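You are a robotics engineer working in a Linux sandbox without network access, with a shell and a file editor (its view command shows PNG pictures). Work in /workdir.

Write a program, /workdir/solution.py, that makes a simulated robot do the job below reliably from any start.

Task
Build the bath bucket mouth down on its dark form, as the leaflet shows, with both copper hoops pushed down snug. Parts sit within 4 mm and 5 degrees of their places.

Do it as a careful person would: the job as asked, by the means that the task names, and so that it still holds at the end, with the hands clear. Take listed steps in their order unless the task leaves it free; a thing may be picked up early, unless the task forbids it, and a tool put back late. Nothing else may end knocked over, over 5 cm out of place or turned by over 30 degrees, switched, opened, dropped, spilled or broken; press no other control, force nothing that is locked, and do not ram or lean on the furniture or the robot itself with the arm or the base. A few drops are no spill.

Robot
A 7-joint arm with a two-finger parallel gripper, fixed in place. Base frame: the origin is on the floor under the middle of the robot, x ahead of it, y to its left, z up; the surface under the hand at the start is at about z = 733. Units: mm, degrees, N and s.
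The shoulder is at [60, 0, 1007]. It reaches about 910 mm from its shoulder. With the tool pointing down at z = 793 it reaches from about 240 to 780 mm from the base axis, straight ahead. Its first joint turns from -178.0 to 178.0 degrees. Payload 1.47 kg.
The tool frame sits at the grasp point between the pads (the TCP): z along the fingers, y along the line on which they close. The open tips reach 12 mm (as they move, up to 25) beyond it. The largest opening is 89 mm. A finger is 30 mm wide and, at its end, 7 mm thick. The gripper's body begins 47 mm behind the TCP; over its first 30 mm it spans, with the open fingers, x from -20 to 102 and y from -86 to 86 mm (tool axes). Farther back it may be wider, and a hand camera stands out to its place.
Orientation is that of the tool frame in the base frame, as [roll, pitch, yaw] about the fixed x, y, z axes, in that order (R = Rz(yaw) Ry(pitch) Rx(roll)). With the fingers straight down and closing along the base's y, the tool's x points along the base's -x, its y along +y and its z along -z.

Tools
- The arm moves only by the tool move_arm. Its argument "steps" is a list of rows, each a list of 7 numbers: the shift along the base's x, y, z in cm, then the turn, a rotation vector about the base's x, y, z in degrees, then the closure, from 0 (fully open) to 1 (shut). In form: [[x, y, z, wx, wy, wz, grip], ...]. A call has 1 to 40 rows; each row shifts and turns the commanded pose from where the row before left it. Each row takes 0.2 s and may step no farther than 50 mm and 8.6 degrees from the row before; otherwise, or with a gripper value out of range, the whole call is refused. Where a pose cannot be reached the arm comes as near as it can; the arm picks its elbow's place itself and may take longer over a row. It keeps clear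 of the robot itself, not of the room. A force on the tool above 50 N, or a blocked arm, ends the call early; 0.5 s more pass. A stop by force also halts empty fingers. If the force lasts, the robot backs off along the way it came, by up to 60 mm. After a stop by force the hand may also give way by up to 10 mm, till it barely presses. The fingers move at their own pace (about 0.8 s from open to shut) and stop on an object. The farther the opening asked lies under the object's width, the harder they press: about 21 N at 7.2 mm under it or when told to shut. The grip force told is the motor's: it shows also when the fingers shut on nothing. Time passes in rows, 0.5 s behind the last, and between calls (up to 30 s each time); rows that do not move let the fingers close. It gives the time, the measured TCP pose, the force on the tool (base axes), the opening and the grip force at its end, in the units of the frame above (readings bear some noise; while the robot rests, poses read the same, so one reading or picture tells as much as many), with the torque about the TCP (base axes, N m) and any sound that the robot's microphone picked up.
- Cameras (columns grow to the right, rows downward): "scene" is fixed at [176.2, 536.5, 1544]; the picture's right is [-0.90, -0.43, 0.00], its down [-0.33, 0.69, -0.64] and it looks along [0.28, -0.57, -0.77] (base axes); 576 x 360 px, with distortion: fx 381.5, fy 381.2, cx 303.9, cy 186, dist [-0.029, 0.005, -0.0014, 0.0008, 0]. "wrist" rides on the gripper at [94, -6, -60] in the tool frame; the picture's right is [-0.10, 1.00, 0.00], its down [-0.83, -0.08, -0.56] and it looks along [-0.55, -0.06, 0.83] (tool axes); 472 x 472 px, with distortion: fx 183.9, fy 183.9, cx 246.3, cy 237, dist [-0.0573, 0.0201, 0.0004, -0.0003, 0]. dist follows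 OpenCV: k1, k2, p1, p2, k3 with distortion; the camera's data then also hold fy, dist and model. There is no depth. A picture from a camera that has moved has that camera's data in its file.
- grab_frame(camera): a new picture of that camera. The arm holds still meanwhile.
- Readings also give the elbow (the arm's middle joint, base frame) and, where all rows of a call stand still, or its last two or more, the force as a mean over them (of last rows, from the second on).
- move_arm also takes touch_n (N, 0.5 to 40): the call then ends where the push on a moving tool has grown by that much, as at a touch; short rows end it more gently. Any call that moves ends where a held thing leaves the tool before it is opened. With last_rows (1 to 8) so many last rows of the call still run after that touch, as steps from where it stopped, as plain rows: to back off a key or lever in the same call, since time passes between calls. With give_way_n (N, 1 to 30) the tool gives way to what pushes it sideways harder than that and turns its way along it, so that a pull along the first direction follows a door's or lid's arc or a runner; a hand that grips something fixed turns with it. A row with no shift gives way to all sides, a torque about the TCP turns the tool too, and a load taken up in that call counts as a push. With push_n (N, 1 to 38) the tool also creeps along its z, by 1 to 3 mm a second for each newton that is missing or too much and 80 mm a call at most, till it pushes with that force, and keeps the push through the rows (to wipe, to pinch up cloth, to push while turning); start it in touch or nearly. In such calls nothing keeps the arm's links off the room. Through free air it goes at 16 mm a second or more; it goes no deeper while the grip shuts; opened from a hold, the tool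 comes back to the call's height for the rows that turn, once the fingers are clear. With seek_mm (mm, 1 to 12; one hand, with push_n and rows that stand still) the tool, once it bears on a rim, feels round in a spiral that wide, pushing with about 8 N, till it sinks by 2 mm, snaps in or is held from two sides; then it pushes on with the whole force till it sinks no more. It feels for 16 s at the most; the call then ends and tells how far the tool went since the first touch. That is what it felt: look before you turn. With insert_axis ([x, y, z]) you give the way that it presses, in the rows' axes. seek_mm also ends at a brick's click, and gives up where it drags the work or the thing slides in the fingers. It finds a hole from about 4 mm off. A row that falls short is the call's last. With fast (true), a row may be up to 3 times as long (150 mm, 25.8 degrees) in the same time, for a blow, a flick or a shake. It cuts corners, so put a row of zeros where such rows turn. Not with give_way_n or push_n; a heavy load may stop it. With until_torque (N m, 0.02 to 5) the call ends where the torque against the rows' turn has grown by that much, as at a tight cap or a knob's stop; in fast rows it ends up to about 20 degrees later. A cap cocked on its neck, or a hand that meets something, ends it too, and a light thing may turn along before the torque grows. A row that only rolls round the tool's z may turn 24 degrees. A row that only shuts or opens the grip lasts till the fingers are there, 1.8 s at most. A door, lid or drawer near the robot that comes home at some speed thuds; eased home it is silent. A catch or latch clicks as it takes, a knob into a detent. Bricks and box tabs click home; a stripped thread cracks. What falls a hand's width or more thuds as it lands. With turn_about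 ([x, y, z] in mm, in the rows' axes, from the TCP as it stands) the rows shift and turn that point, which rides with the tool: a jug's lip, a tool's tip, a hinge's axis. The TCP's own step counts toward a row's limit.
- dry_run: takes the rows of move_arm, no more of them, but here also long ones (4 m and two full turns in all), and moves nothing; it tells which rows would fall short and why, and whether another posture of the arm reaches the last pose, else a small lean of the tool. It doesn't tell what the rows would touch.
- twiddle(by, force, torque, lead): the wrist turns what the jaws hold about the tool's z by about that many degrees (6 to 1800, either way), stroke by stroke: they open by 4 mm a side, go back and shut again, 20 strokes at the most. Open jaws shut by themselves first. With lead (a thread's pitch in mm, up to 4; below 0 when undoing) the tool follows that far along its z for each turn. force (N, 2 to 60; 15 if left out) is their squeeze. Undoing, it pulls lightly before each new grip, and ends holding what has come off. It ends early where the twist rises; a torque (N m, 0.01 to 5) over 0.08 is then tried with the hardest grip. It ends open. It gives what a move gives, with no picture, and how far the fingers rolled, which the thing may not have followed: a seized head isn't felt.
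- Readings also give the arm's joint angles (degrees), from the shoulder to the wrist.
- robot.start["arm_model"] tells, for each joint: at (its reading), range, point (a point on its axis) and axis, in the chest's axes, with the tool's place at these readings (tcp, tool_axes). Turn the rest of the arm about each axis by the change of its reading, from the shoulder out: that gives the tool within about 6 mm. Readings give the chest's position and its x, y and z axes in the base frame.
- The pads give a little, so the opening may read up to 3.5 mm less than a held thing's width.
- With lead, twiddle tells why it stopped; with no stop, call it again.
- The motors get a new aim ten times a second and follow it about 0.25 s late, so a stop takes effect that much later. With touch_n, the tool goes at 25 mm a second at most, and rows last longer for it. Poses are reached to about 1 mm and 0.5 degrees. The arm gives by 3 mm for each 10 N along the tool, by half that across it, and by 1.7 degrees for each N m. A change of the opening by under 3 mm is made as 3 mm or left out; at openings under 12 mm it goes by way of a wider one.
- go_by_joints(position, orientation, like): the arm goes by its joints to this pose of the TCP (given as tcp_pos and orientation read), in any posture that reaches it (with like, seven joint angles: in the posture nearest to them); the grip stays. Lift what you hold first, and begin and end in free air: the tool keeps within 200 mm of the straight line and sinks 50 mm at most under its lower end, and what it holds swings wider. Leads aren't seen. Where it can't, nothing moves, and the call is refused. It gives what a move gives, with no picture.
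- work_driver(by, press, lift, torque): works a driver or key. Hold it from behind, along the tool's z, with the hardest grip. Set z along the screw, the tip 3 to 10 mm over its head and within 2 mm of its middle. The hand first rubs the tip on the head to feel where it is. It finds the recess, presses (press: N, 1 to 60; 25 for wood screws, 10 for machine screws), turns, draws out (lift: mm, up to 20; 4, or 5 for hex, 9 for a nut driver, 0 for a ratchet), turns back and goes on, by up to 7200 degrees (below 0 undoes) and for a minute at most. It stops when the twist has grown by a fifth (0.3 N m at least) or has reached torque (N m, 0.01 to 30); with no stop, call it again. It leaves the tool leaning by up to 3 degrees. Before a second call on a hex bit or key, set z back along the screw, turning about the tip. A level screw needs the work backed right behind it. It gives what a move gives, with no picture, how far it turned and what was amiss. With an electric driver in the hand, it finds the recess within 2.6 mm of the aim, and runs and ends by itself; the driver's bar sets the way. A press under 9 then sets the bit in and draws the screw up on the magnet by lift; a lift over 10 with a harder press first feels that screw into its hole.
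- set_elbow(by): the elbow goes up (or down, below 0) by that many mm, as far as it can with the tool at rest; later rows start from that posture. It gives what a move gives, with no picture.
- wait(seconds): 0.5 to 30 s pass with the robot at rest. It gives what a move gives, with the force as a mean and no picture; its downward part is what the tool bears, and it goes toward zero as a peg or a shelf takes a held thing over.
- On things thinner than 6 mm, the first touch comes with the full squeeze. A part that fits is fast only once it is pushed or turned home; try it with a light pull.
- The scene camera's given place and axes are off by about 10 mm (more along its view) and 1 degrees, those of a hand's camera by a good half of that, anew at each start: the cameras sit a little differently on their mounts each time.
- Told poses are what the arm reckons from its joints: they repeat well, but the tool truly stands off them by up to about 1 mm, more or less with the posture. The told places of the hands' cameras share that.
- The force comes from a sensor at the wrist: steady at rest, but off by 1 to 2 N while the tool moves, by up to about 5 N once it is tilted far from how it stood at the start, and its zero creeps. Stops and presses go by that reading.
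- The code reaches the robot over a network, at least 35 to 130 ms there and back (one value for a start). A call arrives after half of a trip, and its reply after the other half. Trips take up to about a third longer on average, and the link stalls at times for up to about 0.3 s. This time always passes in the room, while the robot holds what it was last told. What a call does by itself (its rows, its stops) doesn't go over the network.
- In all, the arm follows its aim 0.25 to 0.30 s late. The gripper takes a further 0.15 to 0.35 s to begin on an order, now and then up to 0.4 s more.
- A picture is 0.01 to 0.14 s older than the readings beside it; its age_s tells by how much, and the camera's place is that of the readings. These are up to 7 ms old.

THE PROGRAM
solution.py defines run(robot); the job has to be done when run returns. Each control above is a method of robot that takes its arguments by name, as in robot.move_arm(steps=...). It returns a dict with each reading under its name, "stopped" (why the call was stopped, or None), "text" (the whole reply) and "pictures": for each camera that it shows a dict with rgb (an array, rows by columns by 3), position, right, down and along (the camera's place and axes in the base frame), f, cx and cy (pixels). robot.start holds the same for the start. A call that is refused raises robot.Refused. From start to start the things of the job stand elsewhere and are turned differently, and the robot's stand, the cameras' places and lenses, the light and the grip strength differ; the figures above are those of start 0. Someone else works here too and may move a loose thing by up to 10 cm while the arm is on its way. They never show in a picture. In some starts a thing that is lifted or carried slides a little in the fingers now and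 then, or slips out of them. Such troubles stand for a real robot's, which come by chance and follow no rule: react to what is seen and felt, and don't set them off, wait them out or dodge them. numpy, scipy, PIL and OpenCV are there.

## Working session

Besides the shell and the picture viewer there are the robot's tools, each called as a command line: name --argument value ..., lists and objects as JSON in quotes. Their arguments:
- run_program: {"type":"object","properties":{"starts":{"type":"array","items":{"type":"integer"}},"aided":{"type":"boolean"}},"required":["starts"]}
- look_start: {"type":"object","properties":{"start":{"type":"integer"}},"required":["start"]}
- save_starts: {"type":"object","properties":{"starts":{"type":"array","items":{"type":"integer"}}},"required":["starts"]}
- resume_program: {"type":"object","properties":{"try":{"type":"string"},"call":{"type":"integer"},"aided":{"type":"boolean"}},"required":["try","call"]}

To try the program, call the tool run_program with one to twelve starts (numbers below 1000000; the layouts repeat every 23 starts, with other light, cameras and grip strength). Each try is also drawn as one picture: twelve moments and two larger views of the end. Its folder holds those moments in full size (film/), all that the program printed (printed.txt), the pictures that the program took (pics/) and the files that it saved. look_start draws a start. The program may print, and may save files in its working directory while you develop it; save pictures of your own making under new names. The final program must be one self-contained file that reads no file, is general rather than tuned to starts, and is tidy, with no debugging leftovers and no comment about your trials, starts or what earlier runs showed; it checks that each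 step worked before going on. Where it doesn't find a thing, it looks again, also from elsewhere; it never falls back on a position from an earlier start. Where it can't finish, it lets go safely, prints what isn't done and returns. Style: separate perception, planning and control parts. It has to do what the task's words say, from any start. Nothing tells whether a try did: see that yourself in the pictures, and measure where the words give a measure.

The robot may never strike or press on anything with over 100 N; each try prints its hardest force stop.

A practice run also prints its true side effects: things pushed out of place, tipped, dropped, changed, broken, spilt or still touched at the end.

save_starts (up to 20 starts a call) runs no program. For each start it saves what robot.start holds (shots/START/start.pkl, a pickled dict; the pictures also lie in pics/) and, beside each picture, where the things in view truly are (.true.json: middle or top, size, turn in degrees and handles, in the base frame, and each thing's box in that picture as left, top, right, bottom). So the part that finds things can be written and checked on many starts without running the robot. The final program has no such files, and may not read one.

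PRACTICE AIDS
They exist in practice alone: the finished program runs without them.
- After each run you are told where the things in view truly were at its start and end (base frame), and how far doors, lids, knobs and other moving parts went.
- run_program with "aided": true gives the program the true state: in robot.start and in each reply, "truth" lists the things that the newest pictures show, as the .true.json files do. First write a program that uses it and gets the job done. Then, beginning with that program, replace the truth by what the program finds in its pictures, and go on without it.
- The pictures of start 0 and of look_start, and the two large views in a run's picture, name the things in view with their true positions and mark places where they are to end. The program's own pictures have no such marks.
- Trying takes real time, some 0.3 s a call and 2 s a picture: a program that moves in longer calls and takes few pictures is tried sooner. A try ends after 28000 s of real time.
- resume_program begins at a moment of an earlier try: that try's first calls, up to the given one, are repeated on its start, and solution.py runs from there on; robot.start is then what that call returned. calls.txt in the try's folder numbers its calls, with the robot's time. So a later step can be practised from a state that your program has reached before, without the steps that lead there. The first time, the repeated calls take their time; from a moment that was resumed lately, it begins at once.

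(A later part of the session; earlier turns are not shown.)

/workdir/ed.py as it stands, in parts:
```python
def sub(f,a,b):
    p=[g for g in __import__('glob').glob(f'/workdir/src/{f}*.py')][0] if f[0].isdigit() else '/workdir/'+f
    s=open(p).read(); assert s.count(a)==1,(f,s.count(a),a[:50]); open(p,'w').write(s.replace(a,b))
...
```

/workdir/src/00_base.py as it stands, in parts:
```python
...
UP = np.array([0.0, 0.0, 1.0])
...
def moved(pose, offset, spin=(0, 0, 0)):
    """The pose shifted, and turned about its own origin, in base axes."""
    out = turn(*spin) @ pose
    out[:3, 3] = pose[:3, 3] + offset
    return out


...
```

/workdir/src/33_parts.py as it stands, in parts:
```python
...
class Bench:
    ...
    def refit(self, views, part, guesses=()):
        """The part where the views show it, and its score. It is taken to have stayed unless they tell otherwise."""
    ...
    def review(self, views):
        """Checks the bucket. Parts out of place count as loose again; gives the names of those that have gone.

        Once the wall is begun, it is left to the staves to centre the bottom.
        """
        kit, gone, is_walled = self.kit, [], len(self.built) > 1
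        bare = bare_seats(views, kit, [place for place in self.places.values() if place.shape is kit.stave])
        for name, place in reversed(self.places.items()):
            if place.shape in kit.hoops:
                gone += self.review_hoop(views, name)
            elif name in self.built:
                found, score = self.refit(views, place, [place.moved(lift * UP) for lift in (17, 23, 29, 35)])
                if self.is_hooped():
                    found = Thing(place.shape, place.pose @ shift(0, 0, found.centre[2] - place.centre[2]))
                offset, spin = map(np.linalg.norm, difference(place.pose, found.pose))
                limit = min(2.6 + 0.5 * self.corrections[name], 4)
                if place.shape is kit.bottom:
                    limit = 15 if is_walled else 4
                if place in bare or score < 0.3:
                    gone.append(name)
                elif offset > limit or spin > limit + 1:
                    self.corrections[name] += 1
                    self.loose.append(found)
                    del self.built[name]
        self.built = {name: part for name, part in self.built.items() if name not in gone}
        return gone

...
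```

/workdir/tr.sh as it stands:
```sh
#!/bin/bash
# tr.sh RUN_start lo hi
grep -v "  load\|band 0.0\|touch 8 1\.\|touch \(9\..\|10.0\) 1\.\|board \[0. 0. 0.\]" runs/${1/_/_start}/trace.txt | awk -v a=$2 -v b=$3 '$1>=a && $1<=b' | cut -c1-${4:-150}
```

```bash
cd /workdir && cut -c1-420 runs/050_start102/trace.txt | head -40; ls runs/050_start102 runs/049_start102 | head -80
```

```text
1437  2231   board [0. 0. 0.] [0. 0. 0.]
1456  2253   band 0.02 h 13.5 [0. 0.]
1456  2253   band 0.02 h 65.0 [0. 0.]
1456  2253   review 6 [] 7 0.46 r 0.42 t -0.35 max [1.1 1.3 0.4]
1456  2253 survey 7 ['[ -65 -274    9] h-95 x-0.0 z1.0', '[ 41 -33  89] h-39 x0.3 z0.7', '[-76 -46  64] h30 x0.1 z1.0', '[ 48 -76  64] h119 x0.1 z1.0', '[  4 -89  63] h91 x0.1 z1.0'] 5
1456  2253 STEP stave 2
1456  2253  pick [ 41 -33  89] h-39 x-0.2 z0.7 c0 -> [-70 280  14] h0 x0.0 z1.0
1479  2313   seen 0.58 [-1.1 -0.   0. ] [-0.2 -0.6 -0. ] [ 42 -32  89] h-38 x-0.2 z0.7
1484  2322  picked True 3.1 3.45 [-0.9  1.5 -1.7]
1488  2329   load 0.64 [ 0.3 -0.3 -8.9] [-0.2 -4.  -0. ]
1538  2382   board [0. 0. 0.] [0. 0. 0.]
1557  2405   band 0.02 h 13.5 [0. 0.]
1557  2405   band 0.02 h 65.0 [0. 0.]
1557  2405   review 6 [] 6 0.51 r 0.44 t -0.36 max [ 0.9  1.3 17.6]
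1557  2405 survey 6 ['[  0   0 110] h20 x-0.0 z1.0', '[-71 282  10] h108 x0.0 z1.0', '[ -65 -275    9] h-92 x-0.0 z1.0', '[-76 -47  64] h30 x0.1 z1.0', '[ 48 -76  64] h122 x0.1 z1.0', '[-43 -78  63] h56 x0.1 z1.0', '[  3 -89  64] h86 x0.1 z1.0'] 7
1557  2405 STEP the bottom
1557  2405 TROUBLE there is no way to grip the bottom
1602  2483   board [0. 0. 0.] [0. 0. 0.]
1621  2505   band 0.02 h 13.5 [0. 0.]
1621  2505   band 0.02 h 64.5 [-0.  -0.5]
1621  2505   review 6 [] 6 0.49 r 0.32 t -0.36 max [1.  1.1 0.2]
1621  2505 survey 6 ['[ -1   0 110] h-93 x-0.0 z1.0', '[-71 282  10] h128 x0.0 z1.0', '[ -65 -275    9] h-96 x-0.0 z1.0', '[-76 -46  64] h29 x0.1 z1.0', '[ 48 -77  64] h114 x0.1 z1.0', '[  4 -89  64] h88 x0.1 z1.0', '[-42 -79  64] h61 x0.1 z1.0'] 7
1621  2505 STEP the bottom
1621  2505 TROUBLE there is no way to grip the bottom
1666  2587   board [0. 0. 0.] [0. 0. 0.]
1685  2610   band 0.02 h 13.5 [0. 0.]
1685  2610   band 0.02 h 64.5 [-0.  -0.5]
1685  2610   review 6 [] 6 0.49 r 0.29 t -0.39 max [1.1 1.1 0.2]
1685  2610 survey 6 ['[ -1   0 110] h-113 x0.0 z1.0', '[ -66 -274    8] h-84 x-0.0 z1.0', '[-71 282   9] h124 x0.0 z1.0', '[-76 -46  64] h27 x0.1 z1.0', '[ 48 -76  64] h119 x0.1 z1.0', '[-43 -78  63] h56 x0.1 z1.0', '[  4 -89  64] h88 x0.1 z1.0'] 7
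1685  2610 STEP the bottom
1685  2610 TROUBLE there is no way to grip the bottom
1730  2687   board [0. 0. 0.] [0. 0. 0.]
1749  2709   band 0.02 h 13.5 [0. 0.]
1749  2709   band 0.02 h 64.5 [-0.  -0.5]
1749  2709   review 6 [] 6 0.48 r 0.3 t -0.27 max [1.3 0.9 0.3]
1749  2709 survey 6 ['[ -1   0 110] h-83 x0.0 z1.0', '[-71 282   9] h132 x0.0 z1.0', '[ -66 -274    8] h-109 x-0.0 z1.0', '[-76 -47  64] h31 x0.1 z1.0', '[-43 -78  63] h57 x0.1 z1.0', '[  3 -90  63] h89 x0.1 z1.0', '[ 47 -75  64] h118 x0.1 z1.0', '[89  1 63] h180 x0.1 z1.0'] 8
1749  2709 STEP the bottom
1749  2709 TROUBLE there is no way to grip the bottom
1794  2784   board [0. 0. 0.] [0. 0. 0.]
1813  2807   band 0.02 h 13.5 [0. 0.]
runs/049_start102:
calls.txt
film
film.png
full.pkl
log.pkl
pics
printed.txt
s_0057.pkl
s_0076.pkl
s_0126.pkl
s_0149.pkl
s_0173.pkl
s_0197.pkl
s_0221.pkl
s_0245.pkl
s_0269.pkl
s_0317.pkl
s_0340.pkl
s_0364.pkl
s_0388.pkl
s_0408.pkl
s_0435.pkl
s_0454.pkl
s_0481.pkl
s_0508.pkl
s_0535.pkl
s_0550.pkl
s_0574.pkl
s_0598.pkl
s_0618.pkl
s_0645.pkl
s_0716.pkl
s_0790.pkl
s_0809.pkl
s_0900.pkl
s_0919.pkl
s_0946.pkl
s_0973.pkl
s_1000.pkl
s_1027.pkl
s_1054.pkl
s_1081.pkl
s_1096.pkl
s_1120.pkl
s_1164.pkl
s_1241.pkl
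s_1279.pkl
s_1391.pkl
s_1423.pkl
s_1540.pkl
s_1572.pkl
s_1636.pkl
s_1725.pkl
s_1808.pkl
s_1891.pkl
s_1974.pkl
s_2057.pkl
solution.py
trace.txt

runs/050_start102:
calls.txt
film
film.png
full.pkl
log.pkl
pics
printed.txt
s_1456.pkl
s_1557.pkl
s_1621.pkl
s_1685.pkl
s_1749.pkl
s_1813.pkl
s_1877.pkl
s_1941.pkl
s_2005.pkl
solution.py
trace.txt
```

```bash
cd /workdir && cat src/42_plans.py
```

```text
# ======================================================================================
# Planning: what to do with which part
# ======================================================================================

# A part is gripped, lifted by the vector `lift` and set down at the pose `place`.
Transfer = collections.namedtuple("Transfer", "part grasp lift place")
# The fingers come from `before` and go along the `way`, and so push a part through the poses of the `track`.
Push = collections.namedtuple("Push", "part opening before way track")

GRIP_COSTS = (20, 32, 70)
EASY_REACH = 490.0
LONG_REACH = 870.0
RUN_UP = 2.5
BRUSH = 6.0
OVERHANG = BOTTOM_DEPTH + 5


def both_ways(*values):
    return [0] + [sign * value for value in values for sign in (1, -1)]


def whereabouts(stave):
    return (*np.round(stave.centre[:2] / 20), round(heading(stave.pose[:3, 2]) / 20))


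class Strategy:
    """Finds the next move for a part. Each method gives None where it sees no way."""

    def __init__(self, planner, bench):
        self.planner, self.bench, self.kit = planner, bench, bench.kit
        self.pushed_from, self.failed_at = [], []

    def doubt(self, pose):
        """The added cost of a pose at which gripping, pushing or setting down has gone wrong before."""
        return 15 * sum(apart(pose, failed) < 9 for failed in self.failed_at)

    def reach_to(self, pose):
        return np.hypot(*(pose[:2, 3] - self.planner.kinematics.shoulder[:2]))

    def way_out(self, space, part):
        """A lift that takes nothing else along."""
        least = min(space.clearance(part), 0) - 1.2
        for way in [UP] + list(unit(UP + 0.4 * level(np.arange(0, 360, 45)))):
            if all(space.clearance(part.moved(lift * way)) > least for lift in np.arange(3, LIFT, 4)):
                return LIFT * way
        return None

    def can_set_down(self, space, load, width, place):
        planner, pose = self.planner, place @ inverse(load.pose)
        above, behind = moved(pose, LIFT * UP), pose @ shift(0, 0, -LIFT)
        return (pose[2, 2] < 0.1 and planner.is_clear(space, [pose, behind], width + 16, margin=1.5, step=LIFT)
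                and planner.arm_is_clear(space, planner.kinematics.follow([above, behind, pose]))
                and planner.room(space, above, width, load) > 0)

    def transfers(self, part, grips, places, limit=np.inf, without=None):
        """The ways to take the part in one of the grips to one of the places, within a limit of cost."""
        space = Space(self.bench.others(part, without))
        lift = self.way_out(space, part)
        grips = [grip for grip in grips if grip.cost < limit and lift is not None]
        found = [grasp._replace(cost=grasp.cost + self.doubt(grasp.pose))
                 for grasp in grasps(self.planner, space, part, grips)]
        found = [grasp for grasp in found if grasp.cost < limit]
        for grasp in sorted(found, key=lambda grasp: grasp.cost + 3 * grasp.cramp)[:25]:
            load = Thing(part.shape, inverse(grasp.pose) @ part.pose)
            for place in places:
                if grasp.cost + self.doubt(place) < limit and self.can_set_down(space, load, grasp.grip.width, place):
                    yield Transfer(part, grasp, lift, place)

    def free_places(self, part, places, least):
        """Those of the places that leave this much room to the other loose parts, the roomiest first."""
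        rivals = [other for other in self.bench.loose if other is not part]
        rooms = [min([separation(Thing(part.shape, place), other, 60.0) for other in rivals], default=60)
                 for place in places]
        return [places[k] for k in np.argsort(np.negative(rooms), kind="stable") if rooms[k] > least]

    def slot_places(self, stave):
        places = [self.bench.board @ self.kit.in_slot(slot, side, 2.0) for slot in self.kit.slots for side in (1, -1)]
        return self.free_places(stave, places, 12)

    def flat_places(self, stave):
        kit, fixed = self.kit, Space(self.bench.fixtures)
        spots = [(*(kit.slots[k] + 15 * level(yaw))[:2], kit.slot_height, yaw)
                 for k in (2, 8, 3, 9, 1, 7, 4, 10) for yaw in (180, 0)]
        spots += [(*kit.slots[k][:2], kit.slot_height, yaw) for k in (2, 3, 8, 9) for yaw in (90, 270)]
        spots += itertools.product((10, -60, -130), (-190, 190, -260, -330, 330), [0], range(0, 360, 45))
        lying = shift(0, 0, kit.stave_thickness / 2) @ turn(0, 90, 0) @ turn(0, 0, 180 * (stave.pose[2, 0] > 0))
        places = [self.bench.board @ shift(x, y, z + HOVER) @ turn(0, 0, yaw) @ lying for x, y, z, yaw in spots]
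        return self.free_places(
            stave, [place for place in places if fixed.clearance(Thing(kit.stave, place)) > HOVER - 0.5], 20)

    def for_bottom(self, bottom):
        """Takes the bottom by its upper side and lays it on the form so far out that the lower finger has room."""
        poses = (bottom.pose @ turn(0, 0, spin) for spin in range(0, 360, 30))
        bottom.pose = max(poses, key=lambda pose: pose[2, 0])
        home = self.bench.places["the bottom"].pose
        places = [home @ turn(0, 0, spin) @ shift(OVERHANG, 0, 0) @ turn(flip, 0, 0)
                  for spin in range(0, 360, 30) for flip in (0, 180)]
        bearing = self.planner.kinematics.bearing(home[:3, 3])
        places.sort(key=lambda place: abs(abs(wrap(heading(-place[:3, 0]) - bearing)) - 65))
        return next(self.transfers(bottom, bottom_grips(self.kit), places), None)

    def nudge(self, offset, spin):
        """For a bottom that is off by this much: the outward normal of a side, a point on it, and how to push.

        A push through the middle shifts the bottom, and a slanting one turns it.
        """
        home = self.bench.places["the bottom"]
        outward = max(level(heading(home.pose[:3, 0]) + np.arange(0, 360, 30)), key=lambda side: side @ offset)
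        along = np.cross(UP, outward)
        point = home.centre + offset + self.kit.bottom_apothem * outward
        if np.linalg.norm(offset) < 3 and abs(spin) > 1.2:
            stroke = 2.3 * np.clip(spin, -6, 6)
            return outward, point, -abs(stroke) * outward - stroke * along
        return outward, point + np.clip(self.kit.bottom_apothem * unit(offset) @ along, -13, 13) * along, -offset

    def hoop_transfer(self, hoop, tilts, places):
        """Takes a hoop by any side of its wall to one of the places."""
        for limit, pose in itertools.product((1, 9, 20), [hoop.pose @ turn(0, 0, spin) for spin in range(0, 360, 20)]):
            hoop.pose = pose
            for move in self.transfers(hoop, hoop_grips(self.kit, hoop, tilts), places, limit):
                return move
        return None

    def for_hoop(self, hoop):
        """Lowers a hoop round the bucket until the inner finger is just over the rim."""
        kit, board = self.kit, self.bench.board
        over = board @ shift(0, 0, kit.rim + HOOP_DEPTH + 3.5 - kit.hoop_height / 2)
        places = [over @ turn(0, 0, spin) for spin in range(0, 360, 30)]
        places.sort(key=lambda place: abs(np.hypot(*apply(place, (kit.hoop_radii[0], 0, 0))[:2]) - EASY_REACH))
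        return self.hoop_transfer(hoop, [0], places)

    def hoop_aside(self, hoop):
        """Lays a hoop flat on a free part of the board."""
        fixed, height = Space(self.bench.fixtures), self.kit.hoop_height / 2 + HOVER
        spots = [self.bench.board @ shift(x, y, height) for y in both_ways(280, 250, 310)[1:] for x in (-70, -45, -95)]
        spots = [spot for spot in spots if fixed.clearance(Thing(hoop.shape, spot)) > HOVER - 0.5]
        places = [spot @ turn(0, 0, spin) for spot in self.free_places(hoop, spots, 8) for spin in range(0, 360, 45)]
        return self.hoop_transfer(hoop, both_ways(20, 40, 55), places)

    def dipped(self, move):
        """A hoop's place, tipped down about the fingertips until the hoop nearly meets the wall."""
        kit, hoop = self.kit, move.part.shape
        hinge = shift(kit.hoop_radii[kit.hoops.index(hoop)], 0, kit.hoop_height / 2 - HOOP_DEPTH)
        for dip, inward in itertools.product(np.arange(14, 0, -0.5), np.arange(0, 8, 0.25)):
            pose = move.place @ shift(-inward, 0, 0) @ hinge @ turn(0, -dip, 0) @ inverse(hinge)
            x, y, z = apply(inverse(self.bench.board) @ pose, hoop.corners).T
            if (np.hypot(x, y) - kit.outer_radius(z)).min() > 1.3:
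                return pose
        return move.place

    def again(self, move, part):
        """The same transfer for the part as it has been seen since."""
        return next(self.transfers(part, [move.grasp.grip], [move.place]), None)

    def to_seat(self, stave, seat):
        return next(self.transfers(stave, face_grips(self.kit), [seat]), None)

    def along_wall(self, stave, seat):
        """Takes a stave that stands beside its seat, and barely lifts it."""
        found = grasps(self.planner, Space(self.bench.others(stave)), stave, face_grips(self.kit))
        return next((Transfer(stave, grasp, 1.5 * UP, seat) for grasp in found), None)

    def to_slot(self, stave, limit, without=None):
        """Stands a stave up in a rack, where its narrow end can be taken by the faces."""
        grips = side_grips(self.kit, stave, (14, 22, 35, 45, 55), (18, 28, 38))
        if not self.bench.is_racked(stave):
            grips += face_grips(self.kit)
        return next(self.transfers(stave, grips, self.slot_places(without or stave), limit, without), None)

    def off_edge(self, stave, limit):
        """Stands a stave that rests on an edge in a rack, upside down if need be."""
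        if np.abs(stave.pose[2, ::2]).max() > 0.93:
            return None
        places = [place @ turn(flip, 0, 0) for flip in (0, 180) for place in self.slot_places(stave)]
        return next(self.transfers(stave, edge_grips(self.kit), places, limit), None)

    def to_flat(self, stave, limit):
        """Lays a stave down at a spot from which it can be stood up."""
        grips = side_grips(self.kit, stave, both_ways(14, 24, 35, 45, 55), both_ways(14, 28, 38))
        grips += side_grips(self.kit, stave, (45, -45, 55, -55), (20, -20, 28, -28), skews=(25, -25))
        places, dead_ends = [place for place in self.flat_places(stave) if apart(place, stave.pose) > 15], set()
        for move in self.transfers(stave, grips, places, limit):
            laid = Thing(stave.shape, move.place).moved(-HOVER * UP)
            if id(move.place) not in dead_ends and self.to_slot(laid, GRIP_COSTS[0], stave):
                return move
            dead_ends.add(id(move.place))
        return None

    def is_open(self, space, stave):
        """Whether there is a good grip on a lying stave."""
        grips = side_grips(self.kit, stave, both_ways(14, 24, 35, 45), both_ways(14, 28))
        good = grasps(self.planner, space, stave, [grip for grip in grips if grip.cost < GRIP_COSTS[0]])
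        return any(grasp.cost < GRIP_COSTS[0] for grasp in good) and self.way_out(space, stave) is not None

    def tracks(self, space, stave):
        """At which of its points to push a lying stave, which way, and the poses that it is free to go through.

        Pushed at an end it goes straight, or veers if the finger wipes along that end. Pushed from the side,
        it turns about its other end.
        """
        own = frame(stave.centre, UP, x=stave.pose[:3, 2])
        half, face = self.kit.stave_length / 2, np.copysign(1, stave.pose[2, 0])
        least = min(space.clearance(stave.moved(2 * UP)), 1) - 1.5
        farthest = max(self.reach_to(stave.pose) + 15, LONG_REACH)

        def is_free(pose):
            part = Thing(stave.shape, moved(pose, 2 * UP))
            return (self.reach_to(pose) < farthest and self.bench.is_over_table(part.centre)
                    and space.clearance(part) > least)

        def track(step, length):
            poses = (own @ np.linalg.matrix_power(step, k + 1) @ inverse(own) @ stave.pose for k in range(length))
            return list(itertools.takewhile(is_free, poses))

        for end, side in itertools.product((1, -1), (0, 1, -1)):
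            poses = track(shift(-5 * end, 0.5 * side, 0) @ turn(0, 0, 1.1 * end * side), 12 if side else 20)
            points = [(4.2 * face, -face * side * (1 + 1.6 * count), end * half) for count in range(len(poses))]
            yield points, -end * own[:3, 0], poses
        for end, side in itertools.product((1, -1), (1, -1)):
            poses, along = track(shift(0, 2.7 * side, 0) @ turn(0, 0, 2.3 * end * side), 20), 0.75 * end * half
            point = (2 if face > 0 else -5, face * side * self.kit.stave_width(along) / 2, along)
            yield [point] * len(poses), side * own[:3, 1], poses

    def finger_way(self, space, start, gap, offsets, least):
        """A pose to come from, then the start shifted by the offsets while the hand can follow; or no poses at all."""
        planner, kinematics = self.planner, self.planner.kinematics

        def is_free(pose):
            return kinematics.may_reach(pose) and planner.room(space, pose, gap, limit=2) > 0.8

        way = list(itertools.takewhile(is_free, (moved(start, offset) for offset in offsets)))
        for before in (moved(way[0], LIFT * UP), way[0] @ shift(0, 0, -LIFT)) if len(way) >= least else ():
            if planner.room(space, before, gap) > BRUSH + 1 and planner.is_clear(space, [before, way[0]], gap, margin=0.8):
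                joints = kinematics.posture(before)
                for count, pose in enumerate(way):
                    joints = None if joints is None else kinematics.solve(pose, joints)
                    if not planner.arm_is_clear(space, joints):
                        return [before] + way[:count]
                return [before] + way
        return []

    def pushes(self, space, stave):
        """The pushes that the hand can give a lying stave, if need be brushing along the basket.

        To turn the stave, the finger touches with its inner corner.
        """
        space = Space(Thing(thing.shape, thing.pose @ shift(BRUSH, BRUSH, 0)) if thing is self.bench.basket else thing
                      for thing in space.things)
        for points, direction, track in self.tracks(space, stave):
            if len(track) < 4 or self.doubt(track[3]):
                continue
            point = apply(stave.pose, points[0])
            offsets = [-RUN_UP * direction] + [later - point for later in map(apply, track, points)]
            counts, edge = list(range(4, len(track) + 1, 4)), frame(point, UP, x=direction)
            depths = [depth for depth in (8.5, 6, 4.5, 3) if space.distance(apply(edge, [(-5, 0, -depth)])) > 0.8]
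            lever = np.clip((point - stave.centre) @ edge[:3, 1] / 10, -1, 1)
            for gap, local, width in itertools.takewhile(lambda _: counts, itertools.chain(*map(pushers, depths[:2]))):
                way = self.finger_way(space, edge @ shift(0, lever * width / 2, 0) @ local, gap, offsets, counts[0] + 1)
                while counts and len(way) > counts[0] + 1:
                    count = counts.pop(0)
                    yield Push(stave, gap, way[0], way[1:count + 2], track[:count])

    def into_the_open(self, stave, most):
        """The first of at most so many pushes that bring a stave to where it can be gripped well."""
        space = Space(self.bench.others(stave))
        if abs(stave.pose[2, 2]) > 0.5 or self.is_open(space, stave):
            return None

        def promise(entry):
            part, before = entry
            return (space.distance(part.centre[None] + 70 * UP, 100.0) - max(self.reach_to(part.pose) - 750, 0) / 4
                    - 8 * len(before))

        queue, seen = [(stave, [])], {whereabouts(part) for part in self.pushed_from + [stave]}
        for _ in itertools.takewhile(lambda _: queue, range(80)):
            queue.sort(key=promise)
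            part, before = queue.pop()
            for move in sorted(self.pushes(space, part), key=lambda move: len(move.track)):
                goal, nearly = (self.bench.settled(Thing(stave.shape, move.track[k])) for k in (-1, -3))
                if self.is_open(space, goal) and self.is_open(space, nearly):
                    return (before + [move])[0]
                if whereabouts(goal) not in seen and len(before) + 1 < most:
                    seen.add(whereabouts(goal))
                    queue.append((goal, before + [move]))
        return None

    def stir(self, stave):
        """Any push that leaves an awkward stave lying otherwise, and as near as may be."""
        tried = {whereabouts(part) for part in self.pushed_from + [stave]}
        moves = self.pushes(Space(self.bench.others(stave)), stave) if abs(stave.pose[2, 2]) < 0.8 else []
        moves = [move for move in moves if whereabouts(Thing(stave.shape, move.track[-1])) not in tried]
        return min(moves, key=lambda move: self.reach_to(move.track[-1]) - len(move.track), default=None)

    def preparations(self, staves, levels):
        """Moves that bring one of the staves nearer to standing in a rack, the safest first."""
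        for limit, most in levels:
            yield from (self.to_slot(stave, limit) for stave in staves)
            yield from (self.to_flat(stave, limit) for stave in staves)
            yield from (self.off_edge(stave, limit) for stave in staves)
            yield from (self.into_the_open(stave, most) for stave in staves if most)

    def next_for_seat(self, seat):
        """The next move towards filling a seat. Staves that the growing wall would shut in come first."""
        bench, kit = self.bench, self.kit
        staves = sorted(bench.loose_of(kit.stave), key=lambda stave: -stave.centre[2])
        wall = [part for part in bench.places.values() if part.shape is kit.stave]
        urgent = [stave for stave in staves if np.linalg.norm((stave.centre - bench.board[:3, 3])[:2]) < 165
                  and not self.is_open(Space(bench.fixtures + wall), stave)]
        moves = itertools.chain(
            (self.to_seat(stave, seat) for stave in urgent), self.preparations(urgent, zip(GRIP_COSTS, (0, 1))),
            (self.to_seat(stave, seat) for stave in staves), self.preparations(staves, zip(GRIP_COSTS, (0, 1, 5))),
            map(self.stir, staves))
        return next(filter(None, moves), None)
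```

```bash
cd /workdir && ./tr.sh 049_102 1090 1460 330; cat runs/050_start102/printed.txt | head
```

```text
1096  1974 STEP stave 12
1096  1974  pick [ 108 -252   26] h90 x1.0 z-0.0 c8 -> [ 108 -372   52] h-90 x0.0 z1.0
1103  1984   seen 0.83 [-0.9  0.8 -0.7] [-0.9  0.2  0.2] [ 109 -253   25] h89 x1.0 z-0.0
1108  1993  picked True 47.7 47.31 [-1.   0.5 -0.2]
1120  2014 STEP stave 12
1120  2014  pick [ 109 -372   51] h-89 x0.0 z1.0 c0 -> [-78  43  64] h-30 x0.1 z1.0
1127  2025   seen 0.73 [-3.2  0.4  1. ] [ 0.2 -3.9  0.1] [ 108 -375   52] h-88 x0.1 z1.0
1132  2034  picked True 10.8 10.68 [-0.9  0.7 -0.6]
1137  2043   touch 4 1.12 [-0.8  0.8 -0.4] 
1164  2074   review 6 [] 13 0.62 r 0.23 t -0.28 max [1.1 1.5 0.3]
1164  2074 STEP the large hoop
1164  2074  pick [-58 271   9] h-5 x-0.0 z1.0 c0 -> [  0   0 118] h0 x0.0 z1.0
1170  2092   seen 0.51 [-1.4 -0.5 -1. ] [ 0.4 -1.1 -0. ] [-59 272   8] h73 x0.0 z1.0
1175  2101  picked True 3.1 3.45 [-1.   0.8 -1.7]
1177  2109 STOP the held thing left the tool; the commanded pose is now the measured one [-0.4, 0.2, -0.3]
1177  2109 TROUBLE a move was stopped: the held thing left the tool; the commanded pose is now the measured one
1241  2183   review 6 ['stave 9'] 12 0.36 r 0.39 t -0.24 max [0.9 1.9 0.3]
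1241  2183 survey 12 ['[ -66 -274    9] h-99 x-0.0 z1.0', '[ 73 122  26] h57 x-1.0 z-0.0'] 2
1241  2183 STEP stave 9
1241  2183  pick [ 73 122  26] h57 x-1.0 z-0.0 c8 -> [ 108 -368   52] h90 x0.0 z1.0
1263  2240   seen 0.71 [ 0.  -0.3 -0.1] [ 0.2  0.2 -0.1] [ 74 122  26] h57 x-1.0 z-0.0
1268  2250  picked True 47.7 47.31 [-0.9  0.5 -0.1]
1277  2268   touch 5 1.13 [-0.9  0.3  0.9] 
1279  2271 STEP stave 9
1279  2271  pick [ 109 -369   52] h99 x0.0 z1.0 c0 -> [43 78 64] h-120 x0.1 z1.0
1286  2280   seen 0.64 [-4.1 -0.  -0.1] [-0.5 -6.4  0. ] [ 109 -364   52] h89 x0.1 z1.0
1291  2290  picked True 10.8 10.68 [-0.8  0.4 -0.2]
1296  2299   touch 4 1.32 [-0.8  0.6 -0.1] 
1297  2303   touch 3 5.88 [-1.   0.7  0.4] stopped in row 19: the force o
1304  2312   touch 5 2.18 [-1.4  0.1  3.1] 
1327  2338   review 6 ['stave 7'] 9 0.29 r 1.25 t 0.06 max [3.8 7.  1.4]
1327  2338 TROUBLE stave 7 has gone from the bucket
1391  2417   review 6 ['stave 8'] 7 0.29 r 0.8 t -0.36 max [3.5 6.9 0.4]
1391  2417 survey 7 ['[ 47 -79  64] h122 x0.1 z1.0', '[ -66 -274    8] h-149 x0.0 z1.0', '[ -72 -125   18] h-122 x-1.0 z-0.2', '[  3 -93  64] h91 x0.0 z1.0', '[-80 -47  64] h31 x0.0 z1.0'] 5
1391  2417 STEP stave 2
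1391  2417  pick [-80 -47  64] h31 x0.0 z1.0 c0 -> [-76 -47  64] h30 x0.1 z1.0
1398  2458  picked True 10.8 10.68 [-1.1  0.6 -0.2]
1400  2461   touch 10 1.89 [-1.7  0.3  2.5] 
1423  2486   review 6 [] 8 0.6 r 0.77 t -0.18 max [2.  3.4 0.4]
1423  2486 STEP stave 3
1423  2486  pick [  3 -93  64] h91 x0.0 z1.0 c0 -> [-43 -78  64] h60 x0.1 z1.0
1429  2502   seen 0.73 [-0.6  0.4  0.2] [-0.1 -1.5 -0.1] [  4 -92  64] h90 x0.1 z1.0
1434  2511  picked True 10.8 10.68 [-1.1  0.5 -0.2]
1439  2519   touch 4 1.04 [-0.9  0.8  0.8] 
1440  2520   touch 3 17.27 [-1.1  0.8  0.5] stopped in row 4: the force on
1443  2523   touch 4 8.0 [-1.1  0.5  0.2] stopped in row 6: the force on
1447  2528   touch 3 16.17 [-1.1  0.7  1. ] stopped in row 5: the force on
resumed 049_start102/s_1391.pkl
Trouble: there is no way to grip the bottom.
Trouble: there is no way to grip the bottom.
Trouble: there is no way to grip the bottom.
Trouble: there is no way to grip the bottom.
Trouble: there is no way to grip the bottom.
Trouble: there is no way to grip the bottom.
Trouble: there is no way to grip the bottom.
Trouble: there is no way to grip the bottom.
missing 9
```

```bash
cd /workdir && cat lib.py e21.py p.py; cat src/60_scout.py
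```

```text
import os; os.environ['OPENBLAS_NUM_THREADS']='1'
import glob,pickle,sys,time
for _f in sorted(glob.glob('/workdir/src/*.py')): exec(compile(open(_f).read(),_f,'exec'))
from truth import truth
from mont import mont
np.set_printoptions(precision=2,suppress=True,linewidth=200); cv2.setNumThreads(1)
def load_views(d,mount=None,names=None):
    L=[l for l in pickle.load(open(f'{d}/log.pkl','rb')) if l['cam']=='wrist' and (names is None or l['name'] in names)]
    if mount is None:
        m=np.mean([inverse(l['pose'])@frame(l['pic']['position'],l['pic']['along'],x=l['pic']['right']) for l in L],0); mount=frame(m[:3,3],m[:3,2],x=m[:3,0])
    return [View(l['pic'],l['pose'],mount,l['pose'],l['gap']) for l in L]
def draw(v,things,others=(),sc=2,centre=None,size=120,gamma=.8):
    x,y,w,h=0,0,*v.size
    if centre is not None:
        x,y=np.clip(v.project(np.array(centre,float))-size/2,0,v.size-size).astype(int); w=h=size
    im=cv2.resize((255*(v.rgb[y:y+h,x:x+w,::-1]/255.)**gamma).astype(np.uint8),None,fx=sc,fy=sc,interpolation=cv2.INTER_CUBIC)
    for k,t in enumerate(things):
        for p in (v.project(visible_edges(v,t,[o for o in others if o is not t])[0])-[x,y]+.5)*sc-.5: cv2.circle(im,tuple(np.int32(np.round(p))),1,[(255,0,0),(0,160,0),(255,0,255),(0,0,255)][k%4],-1)
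    return im
def survey(i):
    d=f'/workdir/runs/006_start{i}'; s,B,m=pickle.load(open(d+'/cal.pkl','rb')); return Kit(s),B,load_views(d,m)
SUR=[0,1,2,4,5,6,8,10,12,16,22]
def eul(T): return Rotation.from_matrix(T[:3,:3]).as_euler('xyz',degrees=True)
def top(bench,extra=(),sc=.75,org=(330,620),size=(560,1080)):
    im=np.full((int(size[0]*sc),int(size[1]*sc),3),30,np.uint8); Bi=inverse(bench.board)
    def pix(P): P=apply(Bi,P); return np.int32(np.c_[(org[1]-P[:,1])*sc,(org[0]-P[:,0])*sc]*16)
    for ts,c in ((bench.fixtures[1:],(110,110,110)),([t for t in (bench.leaflet,bench.basket) if t],(0,0,255)),(bench.built.values(),(0,200,0)),(bench.loose,(0,220,255)),(extra,(255,200,0))):
        for t in ts:
            for h in t.shape.hulls: cv2.polylines(im,[cv2.convexHull(pix(apply(t.pose,h.corners)))],True,c,1,cv2.LINE_AA,4)
            if t.shape is bench.kit.stave and abs(t.pose[2,2])<.9: cv2.circle(im,tuple(int(x) for x in pix(apply(t.pose,[(0,0,40)]))[0]//16),4,c,-1 if t.pose[2,0]>0 else 1)
    return im
def report(bench,T):
    out=[]
    for t in bench.loose:
        name={bench.kit.stave:'stave',bench.kit.bottom:'bottom',bench.kit.hoops[0]:'large',bench.kit.hoops[1]:'small'}[t.shape]
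        c=[x for x in T if name in x['name']]
        x=min(c,key=lambda x:np.linalg.norm(x['centre']-t.centre)) if c else dict(centre=[0,0,0],tilt=0); e=np.linalg.norm(x['centre']-t.centre)
        tl=angle_between((t.pose@turn(0,LEAN,0))[:3,2],UP)
        if name!='stave': out.append(f'{name}:{t.score:.2f}:{e:.1f}')
        elif e>3 or abs(tl-x['tilt'])>2 or t.score<.65: out.append(f'!{t.score:.2f}:{e:.1f}:{x["tilt"]}/{tl:.0f}')
    return f'{len(bench.loose_of(bench.kit.stave))}/{sum("stave" in x["name"] for x in T)} '+' '.join(out)
exec(compile(open('/workdir/dev.py').read(),'dev.py','exec'))
def state(i): return unkeep(f'/workdir/runs/{"006" if i in SUR else "014"}_start{i}/state.pkl')
def rundir(i): return f'/workdir/runs/{"006" if i in SUR else "014"}_start{i}'
def views_of(i,d): return load_views(rundir(i),d['m'])[-17:] if i not in SUR else load_views(rundir(i),d['m'])

def logged(run,lo,hi=None):
    """state and views of calls lo..hi of a run"""
    d=f'/workdir/runs/{run}'; L=pickle.load(open(d+'/log.pkl','rb')); P=sorted(glob.glob(d+'/pics/*_wrist.png'),key=lambda f:int(f.split('/')[-1].split('_')[0]))[-len(L):]
    S=sorted(glob.glob(d+'/s_*.pkl')); st,b,pl=unkeep(([f for f in S if int(f[-8:-4])<=lo] or S[:1])[-1]); V=[]
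    for l,f in zip(L,P):
        if lo<=l['call']<=(hi or lo): l['pic']['rgb']=cv2.imread(f)[...,::-1].copy(); V.append(View(l['pic'],l['pose'],st['m'],l['pose'],l['gap'])); V[-1].call=l['call']; V[-1].load=l.get('load')
    return b,pl,V

def loadcase(e):
    pic=dict(e['pic']); pic['rgb']=cv2.imdecode(pic['rgb'],1); v=View(pic,e['carrier'],e['mount'],e['carrier'],10); v.free=np.unpackbits(e['free']).reshape(472,472)
    k=Kit(e['s']); return v,Thing(k.stave,e['load']),k
from lib import *
from n import show
run,c=sys.argv[1].replace('_','_start').split(':'); c=int(c)
d,b,pl=unkeep(f'/workdir/runs/{run}/s_{c:04d}.pkl'); V=logged(run,c-63,c)[2]; e,b.loose=b.loose,[]; t0=time.time(); b.survey(V,e); print([where(b,t) for t in b.loose],time.time()-t0)
S=Strategy(pl,b)
for h in b.fallen_hoops():
    for f in (S.for_hoop,S.hoop_aside): m=f(h); print(show(b,m),m and (angle_between(m.grasp.pose[:3,2],-UP),m.lift))
from lib import *
run=sys.argv[1].replace('_','_start'); ims=[]
size=int(os.environ.get('S',472)); sc=float(os.environ.get('Z',1))
for c in sys.argv[2:]:
    b,pl,V=logged(run,int(c)); v=V[0]; x,y=np.clip(v.project(apply(v.carrier,(0,0,40)))-size/2,0,472-size).astype(int)
    im=cv2.resize(v.rgb[y:y+size,x:x+size,::-1],None,fx=sc,fy=sc,interpolation=cv2.INTER_CUBIC); cv2.putText(im,c,(3,14),0,.5,(0,0,255)); ims.append(im)
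n=min(len(ims),int(1500//ims[0].shape[1])); ims+=[0*ims[0]]*(-len(ims)%n)
cv2.imwrite('v/p.png',np.vstack([np.hstack(ims[i:i+n]) for i in range(0,len(ims),n)]))
# ======================================================================================
# Control: looking round and getting about
# ======================================================================================

SURVEY_PASSES = ((-60, 230, -130, 5), (70, 210, 0, 30), (40, 220, 120, 15))
SURVEY_SIDES = (-350, -175, 0, 190, 380)
FORM_SIDES = (-150, -90, -30, 30, 90, 150)


class Scout:
    """The arm with what it knows of its bench."""

    def __init__(self, robot):
        self.arm = Arm(robot)
        self.planner = Planner(robot.start, self.arm.mount[:3, 3])
        self.kinematics = self.planner.kinematics
        self.bench = self.load = None

    def swing(self, joints, splits=2):
        """Turns all joints evenly to these angles, in shorter legs where the robot refuses a long one."""
        way = [pose for _, pose in self.kinematics.sweep(self.arm.joints, joints)]
        if self.arm.go_by_joints(way[-1], joints):
            return
        if splits:
            for stop in ((self.arm.joints + joints) / 2, joints):
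                self.swing(stop, splits - 1)
        else:
            self.arm.move(*way)

    def travel(self, goal):
        """Goes to a pose in free air, over everything on the bench."""
        arm = self.arm
        space = Space(self.bench.others())
        up, stops, down = self.planner.route(space, arm.pose, arm.joints, goal, arm.gap, self.load)
        if up:
            arm.move(*up)
        for joints in stops:
            self.swing(joints)
        if np.abs(self.kinematics.forearm(arm.joints) - self.kinematics.forearm(stops[-1])).max() > ARM_RADIUS:
            raise Trouble("the arm did not take the posture that was planned")
        arm.move(*down, step=22)

    def viewpoint(self, point, twist, pitch):
        """The downward pose at the point, drawn in as far as the reach asks for."""
        inward = -level(self.kinematics.bearing(point))
        for way in (*range(0, 200, 20), -40, -80, -120):
            pose = self.planner.downward(point + way * inward, twist, pitch)
            if self.kinematics.posture(pose) is not None:
                return pose
        raise Trouble("a viewpoint is out of reach")

    def look_from(self, pose):
        self.travel(pose)
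        return self.arm.look()

    def look_from_above(self, point):
        self.swing(self.kinematics.posture(self.viewpoint(point, 0, 15)))
        self.arm.rest()
        return self.arm.look()

    def look_round(self, point=None):
        """Views from three sides, of the whole bench or of the surroundings of a point."""
        views, board, sides = [], self.bench.board, SURVEY_SIDES
        if point is not None:
            sides = np.clip(apply(inverse(board), point)[1], -270, 300) + np.array([-90, 90])
        for x, height, twist, pitch in SURVEY_PASSES[::1 if self.arm.joints[6] < 0 else -1]:
            views += [self.look_from(self.viewpoint(apply(board, (x, y, height)), twist, pitch)) for y in sides]
            sides = sides[::-1]
        return views

    def beside_form(self, side, radius, height):
        """The tool pointing down beside the form's axis, its camera outward; side 0 is the far one."""
        centre = self.bench.board[:3, 3]
        outward = level(self.kinematics.bearing(centre) - side)
        return frame(centre + radius * outward + height * UP, -UP, x=outward)

    def look_at_form(self):
        """Slanting views of what stands on the form, from all round and between the open fingers."""
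        space, views = Space(self.bench.others()), []
        for side in FORM_SIDES[::1 if self.arm.joints[6] < 0 else -1]:
            poses = (self.beside_form(side, radius, 175) for radius in (130, 100, 70, 40))
            for pose in itertools.islice((pose for pose in poses if self.planner.can_hover(space, pose)), 1):
                self.travel(pose)
                if not views:
                    self.arm.grip(WIDE_OPEN)
                views.append(self.arm.look())
        if len(views) < 3:
            raise Trouble("there is no room to look at the form")
        return views

    def look_closely(self, pose):
        """Views from beside a pose and from the pose itself, where the hand stays."""
        space, arm = Space(self.bench.others()), self.arm
        for back, aside in itertools.product((20, 50, 90), (45, -45)):
            way = [pose @ shift(0, aside, -back), pose @ shift(0, 0, -back), pose]
            if (self.planner.is_clear(space, way[:2], arm.gap, margin=8)
                    and self.planner.is_clear(space, way[1:], arm.gap, margin=0)
                    and self.planner.arm_is_clear(space, self.kinematics.follow(way))):
                first = self.look_from(way[0])
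                arm.move(*way[1:], step=20)
                return [first, arm.look()]
        return self.look_round(pose[:3, 3]) + [self.look_from(pose)]

    def find_bench(self):
        """Finds the board, calibrates the camera on it and finds all parts."""
        arm = self.arm
        views = [View(picture, np.eye(4), camera_pose(picture), arm.pose, arm.gap)
                 for picture in arm.robot.start["pictures"].values()]
        height = self.kinematics.shoulder[2] - 268
        for bearings in ((), (-40, 20, 80), (140, -100)):
            views += [self.look_from_above(480 * level(bearing) + (height + 400) * UP) for bearing in bearings]
            board = find_board(views, height)
            overview = [self.look_from_above(apply(board, (-40, y, 340))) for y in (150, -150)]
            views += overview
            self.bench = Bench(Kit(1.0), find_board(views, height))
            close = overview + self.look_round()
            kit, board, score = calibrate(close, self.bench.board)
            if score > 0.38:
                self.bench = Bench(kit, board)
                self.feel_height()
                self.bench.survey(close)
                return
        raise Trouble("the work board was not found")

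    def feel_height(self):
        """Touches the form's top, and corrects the heights that the camera tells."""
        arm, kit, board = self.arm, self.bench.kit, self.bench.board
        contact = self.planner.downward(apply(board, (0, 0, kit.deck + fingertip(0))), arm.joints[6] / 2)
        self.travel(moved(contact, 130 * UP))
        arm.grip(0)
        arm.move(moved(contact, 6 * UP))
        if arm.touch(moved(contact, -7 * UP), force=3, step=0.7) < 1.5:
            raise Trouble("the form was not felt where it was seen")
        error = arm.pose[2, 3] - contact[2, 3] + 0.3
        arm.mount[2, 3] -= error
        self.bench = Bench(kit, moved(board, error * UP))
        arm.move(moved(contact, 130 * UP))
```

```bash
cd /workdir && cat ed.py && python - <<'E'
from ed import *
sub('33','''                found, score = self.refit(views, place, [place.moved(lift * UP) for lift in (17, 23, 29, 35)])
''','''                risen = [place.moved(lift * UP) for lift in (17, 23, 29, 35) if place.shape is kit.stave]
                found, score = self.refit(views, place, risen)
''')
E
awk 'length>120{print FILENAME": "FNR": "length}' src/*.py; cat src/00_base.py src/50_arm.py
```

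```text
def sub(f,a,b):
    p=[g for g in __import__('glob').glob(f'/workdir/src/{f}*.py')][0] if f[0].isdigit() else '/workdir/'+f
    s=open(p).read(); assert s.count(a)==1,(f,s.count(a),a[:50]); open(p,'w').write(s.replace(a,b))
def between(f,a,b,new):
    p=[g for g in __import__('glob').glob(f'/workdir/src/{f}*.py')][0] if f[0].isdigit() else '/workdir/'+f
    s=open(p).read(); i=s.index(a); j=s.index(b,i+1) if b else len(s); open(p,'w').write(s[:i]+new+s[j:])
src/42_plans.py: 233: 123
"""Builds a stave bucket mouth down on its form: bottom, twelve staves, two hoops.

Lengths are in mm, angles in degrees and forces in N. A pose is a 4 x 4 matrix in the base frame.
"""
import collections
import functools
import itertools

import cv2
import numpy as np
from scipy import ndimage
from scipy.spatial import ConvexHull
from scipy.spatial.transform import Rotation

# ======================================================================================
# Geometry
# ======================================================================================

UP = np.array([0.0, 0.0, 1.0])


class Trouble(Exception):
    """A step did not work out."""


def unit(v):
    v = np.asarray(v, float)
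    return v / np.maximum(np.linalg.norm(v, axis=-1, keepdims=True), 1e-12)


def wrap(angle, period=360.0):
    return (angle + period / 2) % period - period / 2


def heading(v):
    return float(np.degrees(np.arctan2(v[1], v[0])))


def level(angle):
    """The horizontal unit vector(s) with this heading."""
    a = np.radians(angle)
    return np.stack([np.cos(a), np.sin(a), np.zeros_like(a)], -1)


def angle_between(a, b):
    return float(np.degrees(np.arccos(np.clip(unit(a) @ unit(b), -1, 1))))


def shift(x, y, z):
    pose = np.eye(4)
    pose[:3, 3] = x, y, z
    return pose


def turn(x, y, z):
    """The rotation by this rotation vector."""
    pose = np.eye(4)
    pose[:3, :3] = cv2.Rodrigues(np.radians([x, y, z]))[0]
    return pose


def inverse(pose):
    out = np.eye(4)
    out[:3, :3] = pose[:3, :3].T
    out[:3, 3] = -pose[:3, 3] @ pose[:3, :3]
    return out


def apply(pose, points):
    return np.asarray(points, float) @ pose[:3, :3].T + pose[:3, 3]


def frame(origin, z, x=None, y=None):
    """The pose with this z axis, and its x or y axis as near as can be to the given one."""
    z = unit(z)
    y = unit(np.cross(z, x if y is None else np.cross(y, z)))
    pose = np.eye(4)
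    pose[:3] = np.column_stack([np.cross(y, z), y, z, origin])
    return pose


def difference(a, b):
    """The shift and the rotation vector, in base axes, that take pose a to pose b."""
    spin = Rotation.from_matrix(b[:3, :3] @ a[:3, :3].T).as_rotvec(degrees=True)
    return b[:3, 3] - a[:3, 3], spin


def apart(a, b):
    """The distance or the angle between two poses, whichever is greater."""
    return max(map(np.linalg.norm, difference(a, b)))


def moved(pose, offset, spin=(0, 0, 0)):
    """The pose shifted, and turned about its own origin, in base axes."""
    out = turn(*spin) @ pose
    out[:3, 3] = pose[:3, 3] + offset
    return out


def between(a, b, step, step_angle):
    """Evenly spaced poses on the straight way from a (left out) to b."""
    offset, spin = difference(a, b)
    count = int(np.ceil(max(np.linalg.norm(offset) / step, np.linalg.norm(spin) / step_angle, 1)))
    return [moved(a, offset * k / count, spin * k / count) for k in range(1, count + 1)]


def pose_of(reading):
    pose = shift(*reading["tcp_pos"])
    pose[:3, :3] = Rotation.from_euler("xyz", reading["orientation"], degrees=True).as_matrix()
    return pose


# ======================================================================================
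# Control: the arm
# ======================================================================================


def camera_pose(picture):
    return frame(picture["position"], picture["along"], x=picture["right"])


class Arm:
    """Moves and readings. Each move starts from the measured pose, so errors do not add up."""

    def __init__(self, robot):
        self.robot = robot
        self.note(robot.start)
        self.opening = self.gap
        self.mount = inverse(self.pose) @ camera_pose(robot.start["pictures"]["wrist"])

    def note(self, reply):
        self.pose, self.joints = pose_of(reply), np.array(reply["joint angles"])
        self.gap, self.force = reply["finger_gap"], np.array(reply["force"])
        self.stopped = reply.get("stopped")

    def row(self, offset=(0, 0, 0), spin=(0, 0, 0)):
        closure = np.clip(1 - self.opening / WIDE_OPEN, 0, 1)
        return [float(value) for value in (*np.divide(offset, 10), *spin, closure)]

    def run_rows(self, rows, **options):
        for first in range(0, len(rows), 40):
            try:
                self.note(self.robot.move_arm(steps=rows[first:first + 40], **options))
            except self.robot.Refused as refusal:
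                raise Trouble(f"a move was refused: {refusal}") from refusal
            if self.stopped:
                break

    def rows_through(self, poses, step, step_angle=8.0):
        way = [self.pose]
        for pose in poses:
            way += between(way[-1], pose, step, step_angle)
        return [self.row(*difference(a, b)) for a, b in zip(way, way[1:])]

    def move(self, *poses, step=40.0):
        """Goes straight through the poses, so many mm a row."""
        self.run_rows(self.rows_through(poses, step) + [self.row()])
        if self.stopped:
            raise Trouble(f"a move was stopped: {self.stopped}")

    def move_by(self, offset, step=40.0):
        self.move(moved(self.pose, offset), step=step)

    def settle(self, pose, step=40.0):
        """Goes to the pose, and makes up for what it falls short by."""
        self.move(pose, step=step)
        offset, spin = difference(self.pose, pose)
        if np.linalg.norm(offset) > 0.3 or np.linalg.norm(spin) > 0.15:
            self.move(pose)
        if np.linalg.norm(difference(self.pose, pose)[0]) > 3:
            raise Trouble("the arm fell short of a pose")

    def touch(self, *poses, force, step=2.0):
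        """Goes through the poses until the push has grown by the force. Tells how far short it stayed."""
        self.run_rows(self.rows_through(poses, step), touch_n=float(force))
        return float(np.linalg.norm(difference(self.pose, poses[-1])[0]))

    def rest(self):
        """Holds still for a steady reading of the force."""
        self.run_rows([self.row()] * 2)
        return self.force

    def grip(self, opening):
        self.opening = opening
        self.run_rows([self.row()] * 2)

    def go_by_joints(self, pose, joints):
        """Goes to the pose in the posture of these joints. Tells whether the robot took that on."""
        angles = Rotation.from_matrix(pose[:3, :3]).as_euler("xyz", degrees=True)
        try:
            self.note(self.robot.go_by_joints(position=pose[:3, 3].tolist(), orientation=angles.tolist(),
                                              like=joints.tolist()))
        except self.robot.Refused:
            return False
        if self.stopped:
            raise Trouble(f"a move was stopped: {self.stopped}")
        return True

    def look(self):
        picture = self.robot.grab_frame(camera="wrist")["pictures"]["wrist"]
        return View(picture, self.pose, self.mount, self.pose, self.gap)
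```

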